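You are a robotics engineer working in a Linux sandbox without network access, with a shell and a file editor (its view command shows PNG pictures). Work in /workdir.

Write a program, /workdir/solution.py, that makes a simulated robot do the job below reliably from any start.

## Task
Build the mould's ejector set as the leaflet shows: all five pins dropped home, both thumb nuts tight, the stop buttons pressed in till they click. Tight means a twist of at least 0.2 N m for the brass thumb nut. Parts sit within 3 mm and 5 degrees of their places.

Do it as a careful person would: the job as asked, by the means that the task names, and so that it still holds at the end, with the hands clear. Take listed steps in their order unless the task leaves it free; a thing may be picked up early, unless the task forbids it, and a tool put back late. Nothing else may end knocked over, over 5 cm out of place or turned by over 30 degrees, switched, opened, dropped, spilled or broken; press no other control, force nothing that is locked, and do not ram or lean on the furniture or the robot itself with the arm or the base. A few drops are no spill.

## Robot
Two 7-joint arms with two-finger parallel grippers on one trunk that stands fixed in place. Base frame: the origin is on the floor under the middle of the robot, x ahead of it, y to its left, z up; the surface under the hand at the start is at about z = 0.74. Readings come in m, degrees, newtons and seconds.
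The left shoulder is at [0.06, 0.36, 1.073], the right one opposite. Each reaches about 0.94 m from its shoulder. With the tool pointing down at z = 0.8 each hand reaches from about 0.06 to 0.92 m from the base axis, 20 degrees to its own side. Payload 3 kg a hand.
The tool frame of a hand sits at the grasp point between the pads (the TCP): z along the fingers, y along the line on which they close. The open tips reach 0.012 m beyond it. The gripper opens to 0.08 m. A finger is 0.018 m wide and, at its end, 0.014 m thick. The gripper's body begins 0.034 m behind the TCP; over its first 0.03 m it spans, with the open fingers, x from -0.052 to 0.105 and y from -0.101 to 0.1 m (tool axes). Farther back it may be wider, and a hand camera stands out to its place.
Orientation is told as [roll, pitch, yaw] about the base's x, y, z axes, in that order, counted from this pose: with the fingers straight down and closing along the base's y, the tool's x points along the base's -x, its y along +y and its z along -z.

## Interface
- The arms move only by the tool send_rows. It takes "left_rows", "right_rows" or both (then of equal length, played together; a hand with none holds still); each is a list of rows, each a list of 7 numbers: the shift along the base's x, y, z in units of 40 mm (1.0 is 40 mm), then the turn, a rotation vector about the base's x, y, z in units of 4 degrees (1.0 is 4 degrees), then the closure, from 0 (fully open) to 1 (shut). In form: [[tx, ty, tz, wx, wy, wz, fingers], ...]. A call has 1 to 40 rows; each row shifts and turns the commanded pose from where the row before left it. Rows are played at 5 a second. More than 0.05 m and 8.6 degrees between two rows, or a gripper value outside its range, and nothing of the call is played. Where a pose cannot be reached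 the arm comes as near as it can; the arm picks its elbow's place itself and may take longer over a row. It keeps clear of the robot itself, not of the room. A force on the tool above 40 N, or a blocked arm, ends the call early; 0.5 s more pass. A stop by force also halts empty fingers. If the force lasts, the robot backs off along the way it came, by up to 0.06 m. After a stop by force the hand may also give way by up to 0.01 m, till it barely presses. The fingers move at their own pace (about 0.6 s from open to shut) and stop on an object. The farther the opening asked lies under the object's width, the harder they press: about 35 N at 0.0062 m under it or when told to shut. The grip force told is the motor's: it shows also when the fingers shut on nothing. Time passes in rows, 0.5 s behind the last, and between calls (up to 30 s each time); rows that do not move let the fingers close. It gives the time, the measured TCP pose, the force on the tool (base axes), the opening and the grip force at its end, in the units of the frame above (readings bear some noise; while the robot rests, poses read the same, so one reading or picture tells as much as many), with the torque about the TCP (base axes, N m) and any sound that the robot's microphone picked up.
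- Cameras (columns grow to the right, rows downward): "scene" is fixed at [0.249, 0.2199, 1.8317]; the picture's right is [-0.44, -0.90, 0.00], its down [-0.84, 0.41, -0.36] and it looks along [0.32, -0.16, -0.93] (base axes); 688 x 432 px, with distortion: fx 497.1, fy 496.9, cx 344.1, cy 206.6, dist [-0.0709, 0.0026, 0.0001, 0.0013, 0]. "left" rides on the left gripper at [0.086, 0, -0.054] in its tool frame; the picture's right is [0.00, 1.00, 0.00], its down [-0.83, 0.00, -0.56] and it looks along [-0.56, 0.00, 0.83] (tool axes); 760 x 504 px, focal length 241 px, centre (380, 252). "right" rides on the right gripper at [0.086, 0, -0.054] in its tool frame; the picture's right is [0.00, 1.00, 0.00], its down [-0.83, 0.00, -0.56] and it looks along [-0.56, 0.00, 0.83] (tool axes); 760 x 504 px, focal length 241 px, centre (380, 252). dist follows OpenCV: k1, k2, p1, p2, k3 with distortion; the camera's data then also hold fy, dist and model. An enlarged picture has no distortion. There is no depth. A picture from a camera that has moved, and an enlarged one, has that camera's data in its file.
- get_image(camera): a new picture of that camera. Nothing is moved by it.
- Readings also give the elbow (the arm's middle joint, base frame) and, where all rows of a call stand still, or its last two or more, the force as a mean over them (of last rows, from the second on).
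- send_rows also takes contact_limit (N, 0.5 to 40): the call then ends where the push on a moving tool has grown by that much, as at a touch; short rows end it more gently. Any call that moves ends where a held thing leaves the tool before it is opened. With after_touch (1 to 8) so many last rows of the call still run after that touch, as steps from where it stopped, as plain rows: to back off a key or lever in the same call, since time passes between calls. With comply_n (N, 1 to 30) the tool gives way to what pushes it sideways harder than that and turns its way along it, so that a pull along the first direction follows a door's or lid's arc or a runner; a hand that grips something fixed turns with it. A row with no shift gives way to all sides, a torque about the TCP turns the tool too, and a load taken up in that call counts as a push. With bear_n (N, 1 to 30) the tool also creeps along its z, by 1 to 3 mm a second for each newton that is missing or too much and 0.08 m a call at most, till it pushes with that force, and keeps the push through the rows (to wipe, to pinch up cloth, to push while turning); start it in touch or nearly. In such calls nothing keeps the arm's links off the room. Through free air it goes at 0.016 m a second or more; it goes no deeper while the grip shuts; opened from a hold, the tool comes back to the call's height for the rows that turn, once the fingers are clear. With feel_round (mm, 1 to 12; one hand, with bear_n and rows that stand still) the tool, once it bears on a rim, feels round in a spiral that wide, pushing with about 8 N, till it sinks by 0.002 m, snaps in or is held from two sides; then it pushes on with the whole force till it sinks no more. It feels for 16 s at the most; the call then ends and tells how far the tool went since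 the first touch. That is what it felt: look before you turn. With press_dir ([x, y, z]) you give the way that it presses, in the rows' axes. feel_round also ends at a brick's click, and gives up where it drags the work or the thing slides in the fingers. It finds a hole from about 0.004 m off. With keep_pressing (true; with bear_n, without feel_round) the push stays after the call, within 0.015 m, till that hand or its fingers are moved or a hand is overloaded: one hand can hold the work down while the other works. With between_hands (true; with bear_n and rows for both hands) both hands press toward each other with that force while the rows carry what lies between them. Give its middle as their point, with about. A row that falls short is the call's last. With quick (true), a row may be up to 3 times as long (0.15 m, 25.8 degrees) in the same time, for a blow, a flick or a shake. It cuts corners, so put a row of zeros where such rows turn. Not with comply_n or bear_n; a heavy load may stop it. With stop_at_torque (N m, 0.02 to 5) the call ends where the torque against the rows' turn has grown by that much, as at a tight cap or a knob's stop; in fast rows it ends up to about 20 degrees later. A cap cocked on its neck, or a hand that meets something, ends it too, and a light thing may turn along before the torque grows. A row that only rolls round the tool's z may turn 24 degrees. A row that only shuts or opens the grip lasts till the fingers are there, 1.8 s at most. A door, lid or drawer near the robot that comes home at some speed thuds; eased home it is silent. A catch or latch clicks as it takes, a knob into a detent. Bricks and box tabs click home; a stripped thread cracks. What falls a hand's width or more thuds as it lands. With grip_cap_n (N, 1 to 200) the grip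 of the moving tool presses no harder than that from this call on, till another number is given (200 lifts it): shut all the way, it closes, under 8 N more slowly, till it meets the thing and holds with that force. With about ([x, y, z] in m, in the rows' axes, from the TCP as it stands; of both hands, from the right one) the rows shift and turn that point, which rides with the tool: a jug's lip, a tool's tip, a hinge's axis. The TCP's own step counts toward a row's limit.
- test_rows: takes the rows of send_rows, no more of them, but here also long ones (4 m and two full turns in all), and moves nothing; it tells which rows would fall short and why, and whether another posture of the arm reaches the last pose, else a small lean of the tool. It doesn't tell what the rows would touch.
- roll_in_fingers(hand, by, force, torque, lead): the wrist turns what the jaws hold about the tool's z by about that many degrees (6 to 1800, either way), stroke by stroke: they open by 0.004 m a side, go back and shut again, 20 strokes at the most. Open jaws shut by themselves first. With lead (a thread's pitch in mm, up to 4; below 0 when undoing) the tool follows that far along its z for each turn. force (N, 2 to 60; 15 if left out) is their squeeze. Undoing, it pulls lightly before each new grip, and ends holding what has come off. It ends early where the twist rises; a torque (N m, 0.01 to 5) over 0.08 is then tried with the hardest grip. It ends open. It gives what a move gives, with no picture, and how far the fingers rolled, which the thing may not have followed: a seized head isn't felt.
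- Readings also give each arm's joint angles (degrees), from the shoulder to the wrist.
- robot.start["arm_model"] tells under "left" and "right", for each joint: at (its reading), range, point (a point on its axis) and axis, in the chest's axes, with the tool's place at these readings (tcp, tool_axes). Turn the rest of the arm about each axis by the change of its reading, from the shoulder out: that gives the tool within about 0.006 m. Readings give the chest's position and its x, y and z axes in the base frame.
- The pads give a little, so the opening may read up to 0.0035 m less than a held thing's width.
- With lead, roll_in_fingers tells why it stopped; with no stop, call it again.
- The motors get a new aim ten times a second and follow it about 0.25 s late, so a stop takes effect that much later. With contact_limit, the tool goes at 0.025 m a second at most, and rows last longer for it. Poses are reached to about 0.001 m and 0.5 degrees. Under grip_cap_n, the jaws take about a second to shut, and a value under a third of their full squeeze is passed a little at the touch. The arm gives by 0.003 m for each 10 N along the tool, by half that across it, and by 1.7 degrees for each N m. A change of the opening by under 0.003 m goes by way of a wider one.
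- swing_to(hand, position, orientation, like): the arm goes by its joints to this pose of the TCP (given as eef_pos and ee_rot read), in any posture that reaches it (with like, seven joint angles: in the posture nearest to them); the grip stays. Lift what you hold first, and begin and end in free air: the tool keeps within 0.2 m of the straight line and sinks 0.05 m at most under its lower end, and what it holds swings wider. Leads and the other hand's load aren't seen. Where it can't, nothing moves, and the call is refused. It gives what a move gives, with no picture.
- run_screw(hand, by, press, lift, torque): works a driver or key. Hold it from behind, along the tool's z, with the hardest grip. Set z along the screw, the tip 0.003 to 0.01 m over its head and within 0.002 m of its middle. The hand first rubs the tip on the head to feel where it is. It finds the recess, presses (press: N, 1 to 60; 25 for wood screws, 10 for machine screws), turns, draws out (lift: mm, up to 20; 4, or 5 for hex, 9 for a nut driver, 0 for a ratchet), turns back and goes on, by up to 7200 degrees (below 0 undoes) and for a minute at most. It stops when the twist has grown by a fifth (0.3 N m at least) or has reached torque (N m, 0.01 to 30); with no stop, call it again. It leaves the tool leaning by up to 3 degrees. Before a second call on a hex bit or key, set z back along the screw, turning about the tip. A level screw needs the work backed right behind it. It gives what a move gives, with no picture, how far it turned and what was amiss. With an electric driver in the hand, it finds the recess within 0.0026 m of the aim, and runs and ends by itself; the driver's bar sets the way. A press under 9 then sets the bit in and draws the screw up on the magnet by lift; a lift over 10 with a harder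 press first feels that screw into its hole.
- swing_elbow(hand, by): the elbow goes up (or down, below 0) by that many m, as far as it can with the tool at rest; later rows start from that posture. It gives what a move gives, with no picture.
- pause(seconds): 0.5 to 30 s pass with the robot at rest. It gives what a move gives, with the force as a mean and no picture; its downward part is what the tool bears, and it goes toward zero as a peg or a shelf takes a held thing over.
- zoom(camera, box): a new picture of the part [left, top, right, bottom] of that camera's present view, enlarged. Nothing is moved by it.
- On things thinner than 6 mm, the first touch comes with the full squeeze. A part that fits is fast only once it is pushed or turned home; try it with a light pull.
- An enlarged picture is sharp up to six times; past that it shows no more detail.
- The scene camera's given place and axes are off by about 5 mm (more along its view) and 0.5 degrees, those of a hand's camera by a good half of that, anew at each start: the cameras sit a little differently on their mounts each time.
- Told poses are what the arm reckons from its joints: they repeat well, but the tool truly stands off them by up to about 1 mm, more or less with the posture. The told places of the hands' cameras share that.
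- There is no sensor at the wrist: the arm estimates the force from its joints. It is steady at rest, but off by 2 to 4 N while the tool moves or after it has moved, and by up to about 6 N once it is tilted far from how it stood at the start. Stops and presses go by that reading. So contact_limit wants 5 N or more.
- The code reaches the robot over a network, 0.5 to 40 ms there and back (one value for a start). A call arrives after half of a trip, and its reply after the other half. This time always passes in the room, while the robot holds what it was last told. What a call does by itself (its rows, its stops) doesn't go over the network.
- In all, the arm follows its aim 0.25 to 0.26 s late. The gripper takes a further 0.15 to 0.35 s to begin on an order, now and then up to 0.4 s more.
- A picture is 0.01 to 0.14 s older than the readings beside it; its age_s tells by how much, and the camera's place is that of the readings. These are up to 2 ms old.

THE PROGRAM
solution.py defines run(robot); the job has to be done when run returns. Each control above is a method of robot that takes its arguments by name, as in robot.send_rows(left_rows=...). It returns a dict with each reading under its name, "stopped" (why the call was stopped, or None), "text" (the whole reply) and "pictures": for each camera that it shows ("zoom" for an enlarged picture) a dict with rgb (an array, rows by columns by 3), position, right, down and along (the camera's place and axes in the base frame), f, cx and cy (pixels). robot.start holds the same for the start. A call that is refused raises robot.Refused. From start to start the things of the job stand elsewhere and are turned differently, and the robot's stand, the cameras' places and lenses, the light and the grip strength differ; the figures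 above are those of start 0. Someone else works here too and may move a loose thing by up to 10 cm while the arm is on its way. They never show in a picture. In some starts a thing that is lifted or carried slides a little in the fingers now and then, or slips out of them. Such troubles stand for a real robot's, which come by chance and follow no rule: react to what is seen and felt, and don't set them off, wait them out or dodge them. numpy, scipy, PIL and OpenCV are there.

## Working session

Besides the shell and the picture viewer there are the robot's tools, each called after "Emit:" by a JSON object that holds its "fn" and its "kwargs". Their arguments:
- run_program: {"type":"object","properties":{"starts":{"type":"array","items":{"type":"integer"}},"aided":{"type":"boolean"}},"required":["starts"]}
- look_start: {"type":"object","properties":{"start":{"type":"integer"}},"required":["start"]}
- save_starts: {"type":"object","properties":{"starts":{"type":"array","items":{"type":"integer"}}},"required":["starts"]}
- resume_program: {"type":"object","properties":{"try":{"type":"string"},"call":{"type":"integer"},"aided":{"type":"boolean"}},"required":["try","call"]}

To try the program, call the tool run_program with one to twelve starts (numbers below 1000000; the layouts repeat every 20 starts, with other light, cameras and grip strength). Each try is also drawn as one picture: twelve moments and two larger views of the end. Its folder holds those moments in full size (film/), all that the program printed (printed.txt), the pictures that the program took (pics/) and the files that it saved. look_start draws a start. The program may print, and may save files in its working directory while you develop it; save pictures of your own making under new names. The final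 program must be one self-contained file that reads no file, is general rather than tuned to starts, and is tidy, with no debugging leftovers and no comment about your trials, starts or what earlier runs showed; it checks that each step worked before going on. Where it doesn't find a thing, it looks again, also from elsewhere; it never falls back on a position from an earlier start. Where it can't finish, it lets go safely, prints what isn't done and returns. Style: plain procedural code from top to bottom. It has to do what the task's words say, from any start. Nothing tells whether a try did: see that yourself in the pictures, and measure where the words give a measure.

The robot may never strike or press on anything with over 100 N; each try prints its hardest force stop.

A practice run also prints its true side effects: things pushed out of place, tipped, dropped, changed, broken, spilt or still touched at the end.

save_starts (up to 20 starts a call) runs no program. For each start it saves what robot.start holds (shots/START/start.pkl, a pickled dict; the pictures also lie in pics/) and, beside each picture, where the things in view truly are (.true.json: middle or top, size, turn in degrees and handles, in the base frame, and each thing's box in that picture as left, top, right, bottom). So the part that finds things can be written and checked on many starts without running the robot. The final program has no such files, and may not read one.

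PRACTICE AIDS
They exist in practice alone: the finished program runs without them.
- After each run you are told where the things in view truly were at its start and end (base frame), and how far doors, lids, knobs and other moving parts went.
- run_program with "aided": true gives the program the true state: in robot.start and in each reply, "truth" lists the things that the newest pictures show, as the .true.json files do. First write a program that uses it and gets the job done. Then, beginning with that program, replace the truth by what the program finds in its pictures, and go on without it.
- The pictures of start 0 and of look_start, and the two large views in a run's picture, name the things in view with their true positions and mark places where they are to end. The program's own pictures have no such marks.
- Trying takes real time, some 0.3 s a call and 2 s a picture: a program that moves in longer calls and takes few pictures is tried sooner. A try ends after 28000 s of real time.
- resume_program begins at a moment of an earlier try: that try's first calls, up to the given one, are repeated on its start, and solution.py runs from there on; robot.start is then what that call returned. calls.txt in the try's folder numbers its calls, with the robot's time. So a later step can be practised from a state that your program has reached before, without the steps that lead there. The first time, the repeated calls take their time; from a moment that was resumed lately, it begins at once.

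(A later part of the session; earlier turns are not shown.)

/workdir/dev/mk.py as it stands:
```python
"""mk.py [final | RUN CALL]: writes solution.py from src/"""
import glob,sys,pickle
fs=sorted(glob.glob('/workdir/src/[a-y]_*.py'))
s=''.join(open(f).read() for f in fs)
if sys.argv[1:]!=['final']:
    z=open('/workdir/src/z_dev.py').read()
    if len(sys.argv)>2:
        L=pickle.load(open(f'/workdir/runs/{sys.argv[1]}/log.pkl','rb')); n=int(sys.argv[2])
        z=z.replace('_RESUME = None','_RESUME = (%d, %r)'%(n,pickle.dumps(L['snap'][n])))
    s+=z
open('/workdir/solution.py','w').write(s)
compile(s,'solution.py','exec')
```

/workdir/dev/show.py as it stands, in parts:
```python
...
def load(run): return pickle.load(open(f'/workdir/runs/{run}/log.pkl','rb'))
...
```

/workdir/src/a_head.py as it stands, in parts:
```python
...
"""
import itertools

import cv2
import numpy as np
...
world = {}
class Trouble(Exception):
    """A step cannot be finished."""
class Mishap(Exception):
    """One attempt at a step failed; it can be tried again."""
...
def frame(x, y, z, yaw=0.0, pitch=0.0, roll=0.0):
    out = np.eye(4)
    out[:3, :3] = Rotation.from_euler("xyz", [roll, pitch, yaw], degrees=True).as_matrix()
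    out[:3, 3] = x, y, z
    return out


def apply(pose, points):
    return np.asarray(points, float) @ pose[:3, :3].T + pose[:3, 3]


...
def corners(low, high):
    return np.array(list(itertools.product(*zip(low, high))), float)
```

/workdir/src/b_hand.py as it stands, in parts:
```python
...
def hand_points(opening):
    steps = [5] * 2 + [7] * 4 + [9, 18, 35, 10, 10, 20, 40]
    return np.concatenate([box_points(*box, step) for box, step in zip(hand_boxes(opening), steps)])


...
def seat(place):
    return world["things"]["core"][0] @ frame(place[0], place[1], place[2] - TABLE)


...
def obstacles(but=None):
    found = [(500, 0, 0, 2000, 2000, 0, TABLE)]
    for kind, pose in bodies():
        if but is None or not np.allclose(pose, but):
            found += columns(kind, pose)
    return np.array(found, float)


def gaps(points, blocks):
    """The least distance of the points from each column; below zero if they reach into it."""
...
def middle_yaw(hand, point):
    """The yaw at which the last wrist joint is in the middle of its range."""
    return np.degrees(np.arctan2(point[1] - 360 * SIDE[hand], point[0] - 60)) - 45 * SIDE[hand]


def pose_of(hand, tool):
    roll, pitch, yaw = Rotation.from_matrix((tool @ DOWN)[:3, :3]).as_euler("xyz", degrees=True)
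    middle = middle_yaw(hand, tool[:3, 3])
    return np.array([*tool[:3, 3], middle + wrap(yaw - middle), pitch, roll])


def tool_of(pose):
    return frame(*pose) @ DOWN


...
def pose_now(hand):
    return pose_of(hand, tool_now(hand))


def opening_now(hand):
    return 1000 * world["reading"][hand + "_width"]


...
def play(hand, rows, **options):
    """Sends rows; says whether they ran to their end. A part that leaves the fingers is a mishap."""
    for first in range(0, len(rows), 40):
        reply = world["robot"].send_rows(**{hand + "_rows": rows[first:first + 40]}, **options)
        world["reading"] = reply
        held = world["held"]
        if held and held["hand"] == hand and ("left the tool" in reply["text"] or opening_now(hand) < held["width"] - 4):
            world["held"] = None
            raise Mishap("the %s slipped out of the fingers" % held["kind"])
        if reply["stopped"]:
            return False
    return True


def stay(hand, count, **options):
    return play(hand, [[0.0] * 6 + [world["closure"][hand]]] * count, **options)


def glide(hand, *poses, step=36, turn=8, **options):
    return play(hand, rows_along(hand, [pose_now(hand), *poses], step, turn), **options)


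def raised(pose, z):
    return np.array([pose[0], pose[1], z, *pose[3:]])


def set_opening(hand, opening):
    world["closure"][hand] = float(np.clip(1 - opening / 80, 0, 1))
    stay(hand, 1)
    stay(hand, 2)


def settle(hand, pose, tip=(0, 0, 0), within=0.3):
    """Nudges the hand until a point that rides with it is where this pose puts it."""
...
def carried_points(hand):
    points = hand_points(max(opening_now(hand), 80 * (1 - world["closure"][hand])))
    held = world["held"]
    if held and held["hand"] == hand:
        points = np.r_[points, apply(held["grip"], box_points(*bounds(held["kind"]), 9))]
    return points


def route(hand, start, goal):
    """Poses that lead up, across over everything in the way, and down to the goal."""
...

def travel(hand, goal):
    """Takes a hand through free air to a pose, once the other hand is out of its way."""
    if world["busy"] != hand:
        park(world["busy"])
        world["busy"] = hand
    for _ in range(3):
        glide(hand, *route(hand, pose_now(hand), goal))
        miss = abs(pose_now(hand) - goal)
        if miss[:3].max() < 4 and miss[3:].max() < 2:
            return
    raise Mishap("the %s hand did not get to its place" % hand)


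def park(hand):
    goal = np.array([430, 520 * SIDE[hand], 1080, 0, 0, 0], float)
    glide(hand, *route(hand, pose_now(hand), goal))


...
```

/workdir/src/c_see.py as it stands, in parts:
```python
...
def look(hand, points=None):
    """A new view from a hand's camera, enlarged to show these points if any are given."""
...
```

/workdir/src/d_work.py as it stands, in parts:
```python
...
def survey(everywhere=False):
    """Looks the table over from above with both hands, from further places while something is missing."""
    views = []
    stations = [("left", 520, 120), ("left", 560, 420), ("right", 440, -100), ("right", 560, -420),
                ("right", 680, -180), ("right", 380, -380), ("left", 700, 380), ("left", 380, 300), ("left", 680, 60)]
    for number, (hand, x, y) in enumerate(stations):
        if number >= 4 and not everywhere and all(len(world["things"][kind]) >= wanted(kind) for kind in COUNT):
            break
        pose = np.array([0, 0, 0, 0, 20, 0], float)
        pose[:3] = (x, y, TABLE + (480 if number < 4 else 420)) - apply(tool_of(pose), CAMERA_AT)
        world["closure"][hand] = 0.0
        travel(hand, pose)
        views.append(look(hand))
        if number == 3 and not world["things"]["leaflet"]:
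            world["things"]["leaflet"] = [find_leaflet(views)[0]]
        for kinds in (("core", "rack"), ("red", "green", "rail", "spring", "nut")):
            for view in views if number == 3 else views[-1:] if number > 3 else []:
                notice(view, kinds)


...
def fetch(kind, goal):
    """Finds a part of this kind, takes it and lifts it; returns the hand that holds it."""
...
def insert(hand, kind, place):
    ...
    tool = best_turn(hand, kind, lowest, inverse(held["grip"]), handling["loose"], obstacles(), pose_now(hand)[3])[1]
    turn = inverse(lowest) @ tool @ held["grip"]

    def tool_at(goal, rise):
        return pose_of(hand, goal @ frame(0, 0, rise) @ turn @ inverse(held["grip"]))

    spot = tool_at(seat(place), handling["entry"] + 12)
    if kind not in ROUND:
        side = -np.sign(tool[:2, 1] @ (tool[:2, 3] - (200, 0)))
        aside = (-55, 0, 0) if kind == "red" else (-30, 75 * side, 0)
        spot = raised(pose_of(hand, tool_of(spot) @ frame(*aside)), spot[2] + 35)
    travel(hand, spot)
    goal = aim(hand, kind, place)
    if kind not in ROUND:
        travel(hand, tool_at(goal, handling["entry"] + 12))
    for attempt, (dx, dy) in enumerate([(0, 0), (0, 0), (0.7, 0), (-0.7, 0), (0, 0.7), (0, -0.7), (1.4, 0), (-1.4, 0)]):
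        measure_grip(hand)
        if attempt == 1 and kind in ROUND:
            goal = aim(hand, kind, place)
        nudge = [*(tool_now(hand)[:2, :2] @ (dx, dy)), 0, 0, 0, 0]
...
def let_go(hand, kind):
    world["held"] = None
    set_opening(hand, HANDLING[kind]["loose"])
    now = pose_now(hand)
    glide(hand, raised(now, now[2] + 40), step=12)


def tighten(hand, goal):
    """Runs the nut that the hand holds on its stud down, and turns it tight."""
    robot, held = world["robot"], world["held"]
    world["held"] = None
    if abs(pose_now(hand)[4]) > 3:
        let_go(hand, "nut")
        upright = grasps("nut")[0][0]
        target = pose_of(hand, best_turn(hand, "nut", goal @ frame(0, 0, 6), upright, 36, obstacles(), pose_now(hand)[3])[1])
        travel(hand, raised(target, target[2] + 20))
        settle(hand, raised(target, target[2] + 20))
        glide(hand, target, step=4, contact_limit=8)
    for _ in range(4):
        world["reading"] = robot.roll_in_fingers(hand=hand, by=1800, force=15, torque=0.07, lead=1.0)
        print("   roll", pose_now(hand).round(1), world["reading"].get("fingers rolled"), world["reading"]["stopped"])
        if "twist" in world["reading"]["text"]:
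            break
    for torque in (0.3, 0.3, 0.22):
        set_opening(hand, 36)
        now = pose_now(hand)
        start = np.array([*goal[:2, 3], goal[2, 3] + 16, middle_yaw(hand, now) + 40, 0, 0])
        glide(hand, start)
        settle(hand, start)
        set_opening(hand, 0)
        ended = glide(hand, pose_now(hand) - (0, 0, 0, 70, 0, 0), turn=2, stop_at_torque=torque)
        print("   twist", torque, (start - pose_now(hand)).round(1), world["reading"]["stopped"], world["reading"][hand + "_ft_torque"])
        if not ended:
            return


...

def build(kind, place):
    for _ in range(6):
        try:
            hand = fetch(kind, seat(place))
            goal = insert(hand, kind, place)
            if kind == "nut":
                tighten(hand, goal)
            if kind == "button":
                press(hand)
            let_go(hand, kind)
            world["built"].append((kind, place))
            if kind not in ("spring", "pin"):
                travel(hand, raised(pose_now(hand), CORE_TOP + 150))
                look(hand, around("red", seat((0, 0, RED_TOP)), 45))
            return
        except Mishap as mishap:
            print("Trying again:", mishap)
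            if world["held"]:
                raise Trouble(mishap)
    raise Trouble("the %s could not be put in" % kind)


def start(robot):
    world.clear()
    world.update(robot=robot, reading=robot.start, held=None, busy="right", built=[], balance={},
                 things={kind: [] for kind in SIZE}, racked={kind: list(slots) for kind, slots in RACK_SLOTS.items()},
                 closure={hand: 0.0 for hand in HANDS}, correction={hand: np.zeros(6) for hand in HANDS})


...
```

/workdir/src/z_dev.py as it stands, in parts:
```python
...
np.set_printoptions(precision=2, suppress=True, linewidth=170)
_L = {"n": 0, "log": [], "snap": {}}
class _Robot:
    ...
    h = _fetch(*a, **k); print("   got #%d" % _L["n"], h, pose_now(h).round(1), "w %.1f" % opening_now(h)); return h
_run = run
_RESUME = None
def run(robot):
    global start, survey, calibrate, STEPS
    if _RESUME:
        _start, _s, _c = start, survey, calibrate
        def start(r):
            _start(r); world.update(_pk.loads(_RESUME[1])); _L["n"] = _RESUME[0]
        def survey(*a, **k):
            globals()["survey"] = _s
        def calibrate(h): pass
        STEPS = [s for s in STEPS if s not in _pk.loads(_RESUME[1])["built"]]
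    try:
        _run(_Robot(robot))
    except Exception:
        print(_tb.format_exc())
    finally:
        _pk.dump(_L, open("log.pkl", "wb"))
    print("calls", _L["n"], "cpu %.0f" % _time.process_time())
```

View /workdir/pics/m.png

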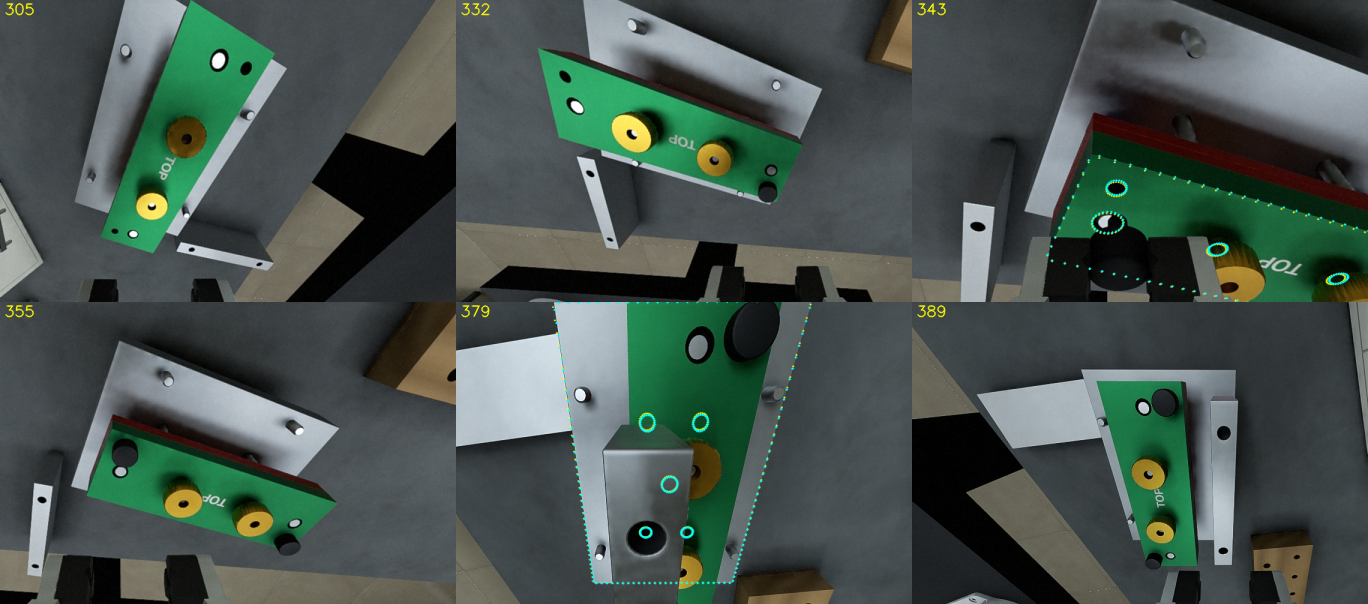

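```bash
cd /workdir; grep "==" runs/019_start1/printed.txt; python3 - <<'EOF'
import re
p='/workdir/src/b_hand.py'; s=open(p).read()
s=s.replace('''        world["reading"] = reply
        held = world["held"]
''','''        world["reading"] = reply
        world["heard"] += re.findall(r"snap|click|pop", " ".join(re.findall(r"heard:.*", reply["text"])))
        held = world["held"]
''')
s=s.replace('''def travel(hand, goal):
    """Takes a hand through free air to a pose, once the other hand is out of its way."""
    if world["busy"] != hand:
        park(world["busy"])
        world["busy"] = hand
    for _ in range(3):
        glide(hand, *route(hand, pose_now(hand), goal))
        miss = abs(pose_now(hand) - goal)
        if miss[:3].max() < 4 and miss[3:].max() < 2:
            return
    raise Mishap("the %s hand did not get to its place" % hand)
''','''def clear_of_all(hand, pose):
    """The pose, raised till the hand and what it holds have room."""
    points, blocks = carried_points(hand), obstacles()
    while gaps(apply(tool_of(pose), points), blocks).min() < 10:
        pose = raised(pose, pose[2] + 5)
    return pose


def head_for(hand, goal):
    """Takes a hand through free air toward a pose, once the other is out of its way; says whether it got there."""
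    if world["busy"] != hand:
        park(world["busy"])
        world["busy"] = hand
    glide(hand, *route(hand, pose_now(hand), goal))
    miss = abs(pose_now(hand) - goal)
    return miss[:3].max() < 4 and miss[3:].max() < 2


def travel(hand, goal):
    if not (head_for(hand, goal) or head_for(hand, goal)):
        raise Mishap("the %s hand did not get to its place" % hand)
''')
open(p,'w').write(s)
p='/workdir/src/a_head.py'; s=open(p).read()
s=s.replace("import itertools\n","import itertools\nimport re\n")
open(p,'w').write(s)
p='/workdir/src/d_work.py'; s=open(p).read()
s=s.replace('''        world["closure"][hand] = 0.0
        travel(hand, pose)
''','''        world["closure"][hand] = 0.0
        head_for(hand, pose)
''')
s=s.replace('''("right", 680, -180)''','''("right", 650, -200)''').replace('''("left", 700, 380), ("left", 380, 300), ("left", 680, 60)''','''("left", 670, 380), ("left", 380, 300), ("left", 600, 100)''')
s=s.replace('''        side = -np.sign(tool[:2, 1] @ (tool[:2, 3] - (200, 0)))
        aside = (-55, 0, 0) if kind == "red" else (-30, 75 * side, 0)
        spot = raised(pose_of(hand, tool_of(spot) @ frame(*aside)), spot[2] + 35)
''','''        toward = tool[:2, 3] - seat((0, 0, 0))[:2, 3] if kind == "rail" else (200, 0) - tool[:2, 3]
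        aside = (-55, 0, 0) if kind == "red" else (-30, (45 if kind == "rail" else 75) * np.sign(tool[:2, 1] @ toward), 0)
        spot = clear_of_all(hand, raised(pose_of(hand, tool_of(spot) @ frame(*aside)), spot[2] + 35))
''')
a=s.index("def tighten("); b=s.index("def build(")
s=s[:a]+'''def sweep(hand, point):
    """The lowest and highest yaw between which the open hand can turn freely over a point."""
    points, blocks, middle = hand_points(36), obstacles(), middle_yaw(hand, point)
    yaws = middle + np.arange(-132, 133, 12)
    free = [gaps(apply(tool_of([*point, yaw, 0, 0]), points), blocks).min() > 1 for yaw in yaws]
    runs = [list(group) for is_free, group in itertools.groupby(zip(yaws, free), lambda pair: pair[1]) if is_free]
    if not runs:
        raise Trouble("there is no room to turn the nut")
    longest = max(runs, key=len)
    return longest[0][0], longest[-1][0]


def twist(hand, angle, step, **options):
    """Turns the hand about its own axis; shut on a nut, it follows the thread."""
    count, closure = int(np.ceil(abs(angle) / step + 1e-6)), world["closure"][hand]
    sink = angle / 360 if closure == 1 else 0
    return play(hand, [[0, 0, sink / 40 / count, 0, 0, angle / 4 / count, closure]] * count, **options)


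def tighten(hand, goal):
    """Runs the nut that the hand holds on its stud down, stroke by stroke, and turns it tight."""
    world["held"] = None
    low, high = sweep(hand, apply(goal, (0, 0, 22)))
    turned, seated = 0.0, False
    if abs(pose_now(hand)[4]) > 3:
        let_go(hand, "nut")
        travel(hand, np.array([*apply(goal, (0, 0, 45)), high, 0, 0]))
    elif pose_now(hand)[3] > low + 20:
        turned = pose_now(hand)[3] - low
        twist(hand, -turned, 12, stop_at_torque=0.2)
    while turned < 4500:
        set_opening(hand, 36)
        twist(hand, high - pose_now(hand)[3], 23)
        start = np.array([*apply(goal, (0, 0, 16 + max(6 - turned / 360, 0))), high, 0, 0])
        if abs(pose_now(hand) - start).max() > 0.8:
            glide(hand, start, step=8)
            settle(hand, start, within=0.5)
        set_opening(hand, 0)
        before = world["reading"][hand + "_ft_torque"][2]
        if seated:
            free = twist(hand, -min(70, high - low), 2, stop_at_torque=0.3)
        else:
            free = twist(hand, low - high, 23, stop_at_torque=0.2)
        turned += high - pose_now(hand)[3]
        print("   twist", seated, free, round(turned), pose_now(hand).round(1), before, world["reading"][hand + "_ft_torque"], world["reading"][hand + "_contact_force"], opening_now(hand), world["reading"]["clock"])
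        if seated and not free:
            return
        seated = not free
    raise Trouble("the nut does not come tight")


def clicked():
    return world["heard"][-1:] in (["snap"], ["click"])


def press(hand):
    """Presses on the button under the hand, harder and harder, till it clicks."""
    for force in (14, 22, 32):
        if not clicked():
            stay(hand, 8, bear_n=force)


'''+s[b:]
s=s.replace('''            hand = fetch(kind, seat(place))
''','''            hand = fetch(kind, seat(place))
            world["heard"] = []
''')
s=s.replace('''built=[], balance={},''','''built=[], balance={}, heard=[],''')
open(p,'w').write(s)
p='/workdir/src/z_dev.py'; s=open(p).read()
s=s.replace('''_run = run
''','''_play = play
def play(hand, rows, **o):
    a = pose_now(hand) if "reading" in world else None
    try:
        return _play(hand, rows, **o)
    except Mishap as m:
        b = pose_now(hand); print("   SLIP #%d" % _L["n"], m, a.round(), b.round())
        up = raised(b, max(b[2], 1000)); up[4:] = 0; world["closure"][hand] = 0.0
        glide(hand, raised(b, up[2]), up)
        look(hand); look(hand, np.r_[corners((a[0] - 120, a[1] - 120, 740), (a[0] + 120, a[1] + 120, 760))])
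        for t in world["reading"].get("truth", []) or _L["log"][-2][4].get("truth", []):
            print("      truth", t)
        raise
_run = run
''')
open(p,'w').write(s)
EOF
grep -n "truth" dev/*.py | head; python3 - <<'EOF'
import json,glob
f=glob.glob('/workdir/shots/0/pics/*scene*.true.json')[0]; t=json.load(open(f)); print(str(t)[:900])
EOF
```

```text
== spring (70, 0, 813.0)  #28 t=60
== spring (-70, 0, 813.0)  #50 t=89
== red (0, 0, 843.0)  #73 t=126
== pin (40, 17, 767.0)  #99 t=160
== pin (40, -17, 767.0)  #126 t=199
== pin (-40, 17, 767.0)  #150 t=232
== pin (-40, -17, 767.0)  #172 t=263
== sprue (0, 0, 767.0)  #190 t=290
== green (0, 0, 855.0)  #219 t=327
== nut (27, 0, 867.0)  #243 t=365
== nut (-27, 0, 867.0)  #303 t=711
== button (73, -16.5, 858.0)  #342 t=1010
== button (-73, 16.5, 858.0)  #365 t=1043
== rail (0, 55, 813.0)  #389 t=1078
{'time_s': 0.0, 'things': [{'name': 'mould core plate', 'centre': [0.511, 0.082, 0.803], 'size': [0.19, 0.132, 0.126], 'yaw': 122.0, 'tilt': 0, 'foot_top_z': [0.74, 0.866], 'box': [334, 200, 396, 308]}, {'name': 'ejector pin', 'centre': [0.566, -0.092, 0.79], 'size': [0.014, 0.014, 0.088], 'yaw': -81.0, 'tilt': 0, 'foot_top_z': [0.746, 0.834], 'box': [403, 190, 411, 204]}, {'name': 'ejector pin', 'centre': [0.573, -0.142, 0.79], 'size': [0.014, 0.014, 0.088], 'yaw': -81.0, 'tilt': 0, 'foot_top_z': [0.746, 0.834], 'box': [421, 178, 429, 193]}, {'name': 'ejector pin', 'centre': [0.581, -0.191, 0.79], 'size': [0.014, 0.014, 0.088], 'yaw': -81.0, 'tilt': 0, 'foot_top_z': [0.746, 0.834], 'box': [437, 166, 447, 181]}, {'name': 'ejector pin', 'centre': [0.588, -0.241, 0.79], 'size': [0.014, 0.014, 0.088], 'yaw': -81.0, 'tilt': 0, 'foot_top_z': [0.746, 0.834], 'box': [454, 154, 464, 170]}, {'nam
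```

```bash
cd /workdir; python3 - <<'EOF'
p='/workdir/src/z_dev.py'; s=open(p).read()
s=s.replace('''        for t in world["reading"].get("truth", []) or _L["log"][-2][4].get("truth", []):
            print("      truth", t)
''','''        for t in _L["log"][-2][4].get("truth", []):
            if str(m).split()[1] in t["name"] and np.hypot(1000 * t["centre"][0] - a[0], 1000 * t["centre"][1] - a[1]) < 300: print("      truth", t["name"], t["centre"], t["yaw"], t["tilt"], t["foot_top_z"])
''')
s=s.replace('''world.update(_pk.loads(_RESUME[1]))''','''world.update(_pk.loads(_RESUME[1])); world.setdefault("heard", [])''')
open(p,'w').write(s)
EOF
python3 dev/mk.py 019_start1 243
```

```text
(no output)
```

Emit:
{"fn": "resume_program", "kwargs": {"try": "runs/019_start1", "call": 243}}

```text
start 1: the program ran to its end; ended at 780 s after 290 calls; force stops 0; side effects: none; picture: runs/020_start1/film.png
truly, at the start (base frame, m): mould core plate middle [0.461, 0.079, 0.803], turned -51.0 degrees; ejector pin middle [0.647, -0.101, 0.79], turned -92.0 degrees; ejector pin middle [0.645, -0.151, 0.79], turned -92.0 degrees; ejector pin middle [0.644, -0.201, 0.79], turned -92.0 degrees; ejector pin middle [0.643, -0.251, 0.79], turned -92.0 degrees; bronze sprue pin middle [0.597, -0.115, 0.79], turned -92.0 degrees; die spring middle [0.664, 0.014, 0.755], turned -91.0 degrees; spacer rail middle [0.704, 0.476, 0.771], turned -140.0 degrees; die spring middle [0.612, 0.119, 0.755], turned 115.0 degrees; spacer rail middle [0.499, 0.392, 0.771], turned 17.0 degrees; red retainer plate middle [0.679, 0.264, 0.757], turned -96.0 degrees; green back plate middle [0.381, 0.321, 0.746], turned -91.0 degrees; brass thumb nut middle [0.504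, -0.251, 0.747], turned 149.0 degrees; black stop button middle [0.595, -0.18, 0.78], turned -92.0 degrees; brass thumb nut middle [0.383, -0.097, 0.747], turned -160.0 degrees; black stop button middle [0.593, -0.235, 0.78], turned -92.0 degrees
truly, at the end (base frame, m): mould core plate middle [0.461, 0.079, 0.803], turned -51.0 degrees; ejector pin middle [0.499, 0.059, 0.811], turned -130.0 degrees; ejector pin middle [0.423, 0.1, 0.811], turned -165.0 degrees; ejector pin middle [0.473, 0.038, 0.811], turned -66.0 degrees; ejector pin middle [0.449, 0.121, 0.811], turned -100.0 degrees; bronze sprue pin middle [0.462, 0.079, 0.811], turned 23.0 degrees; die spring middle [0.505, 0.025, 0.828], turned -93.0 degrees; spacer rail middle [0.419, 0.045, 0.844], turned 129.0 degrees; die spring middle [0.416, 0.134, 0.828], turned 114.0 degrees; spacer rail middle [0.504, 0.114, 0.844], turned -51.0 degrees; red retainer plate middle [0.461, 0.08, 0.86], turned -51.0 degrees; green back plate middle [0.461, 0.08, 0.861], turned -51.0 degrees; brass thumb nut middle [0.478, 0.059, 0.874], turned 125.0 degrees; black stop button middle [0.494, 0.013, 0.867], turned 159.0 degrees; brass thumb nut middle [0.444, 0.101, 0.874], turned 167.0 degrees; black stop button middle [0.428, 0.147, 0.867], turned -91.0 degrees
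-0.  0.  0.] [ 0.  0. -0.] share 1.00 [ 621.1 -176.3  740. ] 0.2s
    fit #444 button [ 0.32 -1.36 -0.  ] [ 0.  0. -0.] share 0.50 [ 594.6 -180.8  771. ] 0.1s
   got #449 right [ 594.6 -180.8  820.1  168.6    0.     0.2] w 14.5
    fit #451 green [-0.92 -0.07  0.15] [ 0.    0.   -0.02] share 0.60 [460.5  79.6 855.1] 0.2s
    fit #452 button held [-2.18  0.35  1.99] [-0.    0.01  0.  ] share 0.84 [494.   14.3 876.7] 0.0s
      #454 send_rows heard: snap | stopped in row 5 (right hand): the force on the tool changed by as much as was asked; the commanded pose now lies on the row's line, as far along as the tool got
   short -0.0 True [0.9, -0.4, 0.8]
== button (-73, 16.5, 858.0)  #459 t=679
    fit #461 rack [-8.32  4.8   0.  ] [ 0.    0.   -0.01] share 1.00 [ 620.6 -176.1  740. ] 0.3s
    fit #461 rack [ 0. -0.  0.] [0. 0. 0.] share 1.00 [ 620.6 -176.1  740. ] 0.2s
    fit #463 button [-0.84 -0.51  0.  ] [0. 0. 0.] share 0.66 [ 593.4 -234.5  771. ] 0.1s
   got #468 right [ 593.3 -234.6  819.5   58.4   -0.4    0.2] w 14.8
    fit #470 green [-1.06  0.8  -0.37] [ 0.    0.   -0.11] share 0.83 [461.1  80.2 854.6] 0.2s
    fit #471 button held [-2.    0.32  1.86] [ 0.    0.01 -0.  ] share 0.90 [428.4 147.8 876.6] 0.0s
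      #476 send_rows heard: snap | stopped in row 6 (right hand): the force on the tool changed by as much as was asked; the commanded pose now lies on the row's line, as far along as the tool got
   short 0.5 True [0.1, -2.6, 0.3]
== rail (0, 55, 813.0)  #481 t=706
    fit #484 rail [-0.07 -0.18  0.  ] [0.   0.   0.04] share 0.77 [498.9 391.8 740. ] 0.2s
    fit #486 rail [ 0.17 -0.    0.  ] [ 0.    0.   -0.09] share 0.82 [498.7 391.7 740. ] 0.1s
   got #491 left [498.9 392.2 825.6  17.9   0.    0. ] w 18.0
    fit #493 core [-0.53 -0.53 -0.03] [ 0.    0.   -0.09] share 0.63 [460.4  79.  740. ] 0.3s
    fit #495 rail held [-0.08 -0.1  -0.06] [-0.03 -0.52  0.1 ] share 0.84 [503.1 113.8 838.4] 0.2s
   short 0.1 True [-0.6, 1.0, -3.2]
== rail (0, -55, 813.0)  #506 t=741
    fit #508 rail [-0.06  0.43  0.  ] [0.   0.   0.05] share 0.77 [703.4 475.6 740. ] 0.2s
    fit #510 rail [0.32 0.19 0.  ] [ 0.    0.   -0.08] share 0.84 [703.3 475.2 740. ] 0.1s
   got #516 left [702.8 475.6 826.1  39.8  -0.1  -0.1] w 18.0
    fit #518 core [-0.48 -0.1  -0.04] [ 0.    0.   -0.11] share 0.27 [460.8  79.2 740. ] 0.4s
    fit #520 rail held [-0.03 -0.14  0.07] [-0.05 -0.48  0.07] share 0.84 [418.5  43.7 839.1] 0.2s
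   short 0.0 True [0.2, 1.5, -2.4]
calls 533 cpu 10
```

```bash
ls /workdir/runs | tail -2
```

```text
019_start3
020_start1
```

```bash
cd /workdir; grep -v "^    fit" runs/020_start1/printed.txt | cut -c1-200 | head -60
```

```text
== nut (27, 0, 867.0)  #243 t=365
   got #253 right [ 505.1 -250.9  782.     0.2    0.     0.1] w 24.1
   short 0.5 True [-0.7, 0.2, 1.8]
   twist False True 305 [478.7  58.3 888.4 -42.3   0.1  -0.2] -0.04 [-0.09, -0.07, 0.0] [-5.4, 1.1, 3.6] 24.1 409.0
   twist False True 570 [479.2  57.9 886.8 -42.7  -0.3  -0.1] -0.14 [0.08, 0.16, 0.09] [-1.2, -0.5, 5.4] 23.5 423.6
   twist False True 834 [478.   58.7 886.7 -42.3   0.1   0.1] -0.13 [0.08, 0.33, -0.12] [-3.5, -1.0, 5.9] 23.5 437.5
   twist False True 1098 [478.4  58.9 885.6 -42.3   0.3   0. ] -0.06 [0.09, 0.0, -0.12] [-4.5, -2.4, 3.9] 23.8 448.1
   twist False True 1363 [478.5  58.7 885.1 -43.1  -0.2  -0.2] -0.07 [0.02, -0.02, -0.03] [-4.3, -2.0, 3.2] 24.1 460.4
   twist False True 1628 [478.4  58.7 884.  -42.6  -0.1  -0.2] -0.14 [-0.21, 0.12, -0.15] [-4.6, -0.5, 1.8] 23.8 472.4
   twist False True 1892 [478.4  58.9 883.2 -42.6   0.   -0.2] -0.07 [0.15, 0.0, -0.14] [-5.0, -0.6, 1.5] 23.5 482.8
   twist False True 2157 [478.3  58.5 882.1 -42.3   0.    0. ] -0.09 [0.02, 0.02, -0.01] [-3.0, 1.2, 3.2] 23.8 493.1
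      #336 send_rows stopped in row 3 (right hand): the torque grew by the amount asked; the commanded pose is now the measured one
   twist False False 2190 [479.8  57.9 882.7 188.2   0.    0. ] -0.01 [0.1, 0.01, -0.15] [-0.2, 0.3, 0.3] 23.8 503.6
      #342 send_rows stopped in row 13 (right hand): the torque grew by the amount asked; the commanded pose is now the measured one
   twist True False 2213 [480.   57.8 883.  198.9   0.    0. ] -0.07 [0.01, 0.04, -0.17] [-1.2, -0.1, 1.8] 23.5 513.0
== nut (-27, 0, 867.0)  #347 t=518
   got #356 right [382.4 -98.8 781.  190.1  -0.1  -0.1] w 23.5
   short 0.3 True [-1.6, -0.6, 3.1]
   twist False True 480 [445.3  98.8 887.2 -37.3  -0.3   0.1] -0.05 [-0.05, 0.08, -0.06] [5.5, 1.6, 1.8] 23.5 559.1
   twist False True 745 [444.4  99.7 886.3 -37.3   0.    0.3] 0.07 [0.13, -0.12, -0.02] [2.1, 0.5, 1.7] 23.8 571.8
   twist False True 1009 [445.   99.4 885.3 -36.7  -0.1   0.3] -0.21 [0.01, -0.14, 0.0] [-0.3, -0.6, 2.6] 24.1 581.9
   twist False True 1274 [444.5  99.4 884.7 -37.7  -0.2   0.1] -0.1 [-0.08, 0.05, -0.01] [1.2, 2.7, 3.2] 23.8 592.9
   twist False True 1538 [444.2  99.7 884.2 -37.3  -0.2   0.1] -0.09 [0.07, -0.11, -0.11] [1.0, 0.3, 3.4] 23.8 606.8
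   twist False True 1802 [444.7  99.4 882.9 -37.3  -0.2   0.1] -0.18 [-0.13, 0.28, -0.05] [3.3, 0.0, 0.8] 23.8 616.8
   twist False True 2067 [444.6  99.4 881.7 -37.5   0.1   0.1] -0.01 [0.11, -0.07, 0.02] [0.6, -3.2, 5.0] 23.8 626.9
      #428 send_rows stopped in row 7 (right hand): the torque grew by the amount asked; the commanded pose is now the measured one
   twist False False 2186 [444.2 100.2 882.5 108.2  -0.4  -0.1] -0.13 [0.21, 0.1, 0.1] [0.4, -0.9, 2.2] 23.8 638.2
      #435 send_rows stopped in row 9 (right hand): the torque grew by the amount asked; the commanded pose is now the measured one
   twist True False 2202 [443.5  99.6 881.9 211.   -0.2   0. ] -0.05 [-0.14, 0.08, 0.01] [-0.5, 0.5, 0.8] 23.8 649.2
== button (73, -16.5, 858.0)  #440 t=654
   got #449 right [ 594.6 -180.8  820.1  168.6    0.     0.2] w 14.5
      #454 send_rows heard: snap | stopped in row 5 (right hand): the force on the tool changed by as much as was asked; the commanded pose now lies on the row's line, as far along as the tool got
   short -0.0 True [0.9, -0.4, 0.8]
== button (-73, 16.5, 858.0)  #459 t=679
   got #468 right [ 593.3 -234.6  819.5   58.4   -0.4    0.2] w 14.8
      #476 send_rows heard: snap | stopped in row 6 (right hand): the force on the tool changed by as much as was asked; the commanded pose now lies on the row's line, as far along as the tool got
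   short 0.5 True [0.1, -2.6, 0.3]
== rail (0, 55, 813.0)  #481 t=706
   got #491 left [498.9 392.2 825.6  17.9   0.    0. ] w 18.0
   short 0.1 True [-0.6, 1.0, -3.2]
== rail (0, -55, 813.0)  #506 t=741
   got #516 left [702.8 475.6 826.1  39.8  -0.1  -0.1] w 18.0
   short 0.0 True [0.2, 1.5, -2.4]
calls 533 cpu 10
```

View /workdir/runs/020_start1/film.png

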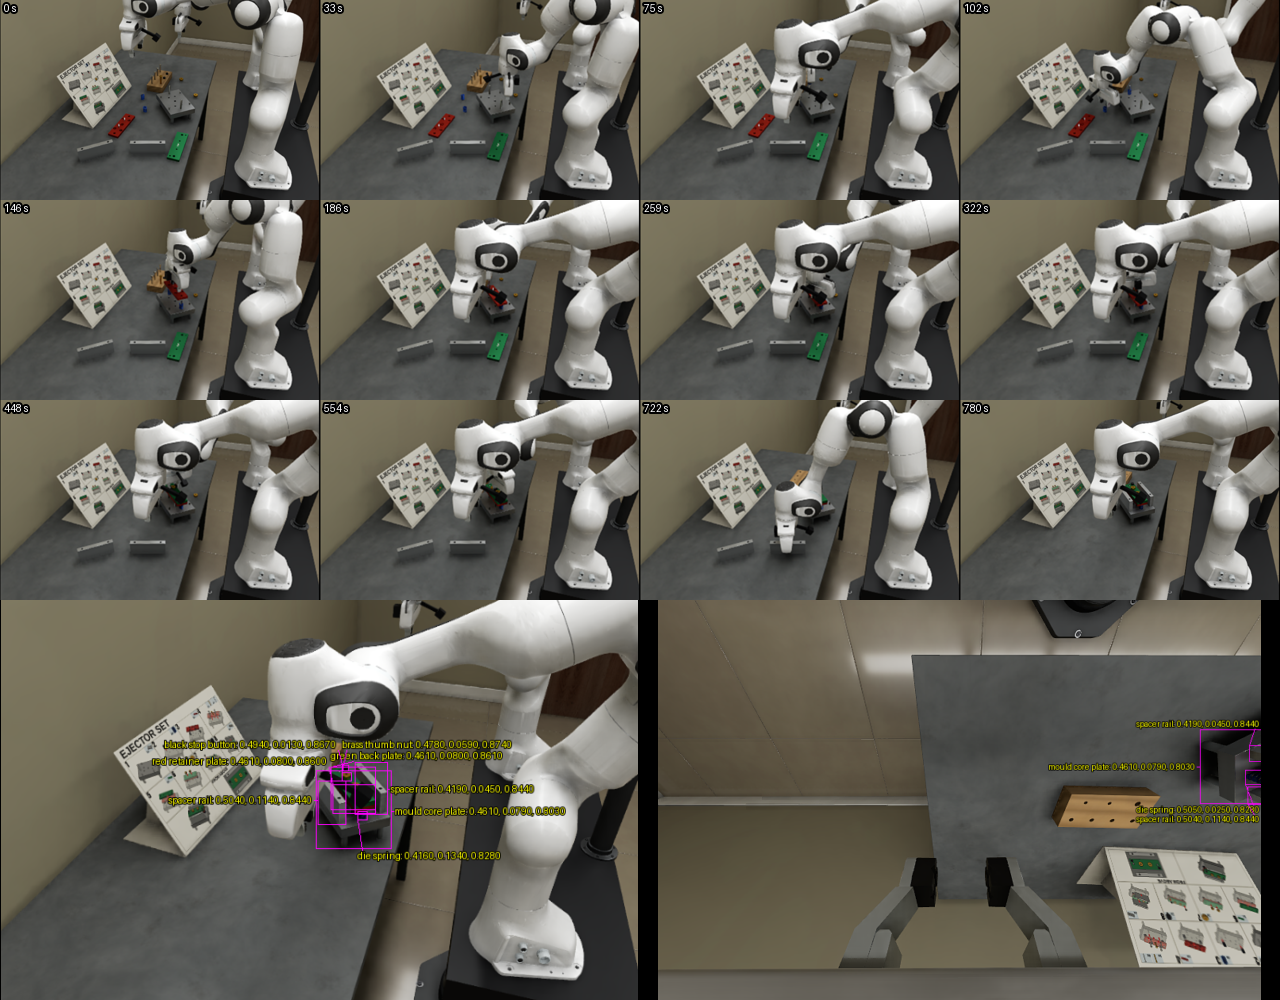

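```bash
cd /workdir; python3 - <<'EOF'
p='/workdir/src/d_work.py'; s=open(p).read()
s=s.replace('''    turned, seated = 0.0, False
''','''    turned, seated, torques = 0.0, False, itertools.cycle((0.3, 0.26, 0.22))
''').replace("2, stop_at_torque=0.3)","2, stop_at_torque=next(torques))")
s=s.replace('''        print("   twist", seated''','''        if not free or seated: print("   twist", seated''')
open(p,'w').write(s)
p='/workdir/src/z_dev.py'; s=open(p).read()
s=s.replace('''    print("calls", _L["n"], "cpu %.0f" % _time.process_time())''','''    print("calls", _L["n"], "cpu %.0f" % _time.process_time(), "built", len(world["built"]))
    print(("." * 99 + "\\n") * 0, end="")''')
# keep the tool's reply short: the details go to a file
s=s.replace('''_L = {"n": 0''','''import builtins as _bi
_F = open("detail.txt", "w")
def print(*a, **k):
    _bi.print(*a, **k, file=_F, flush=True)
    t = " ".join(map(str, a))
    if not t.startswith(("    fit", "      #", "   got", "   short", "==", "survey", "calibrate", "   twist")) and t: _bi.print(("#%d " % _L["n"] + t)[:1500 if "Traceback" in t else 170])
_L = {"n": 0''')
open(p,'w').write(s)
EOF
python3 dev/mk.py
```

```text
(no output)
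```

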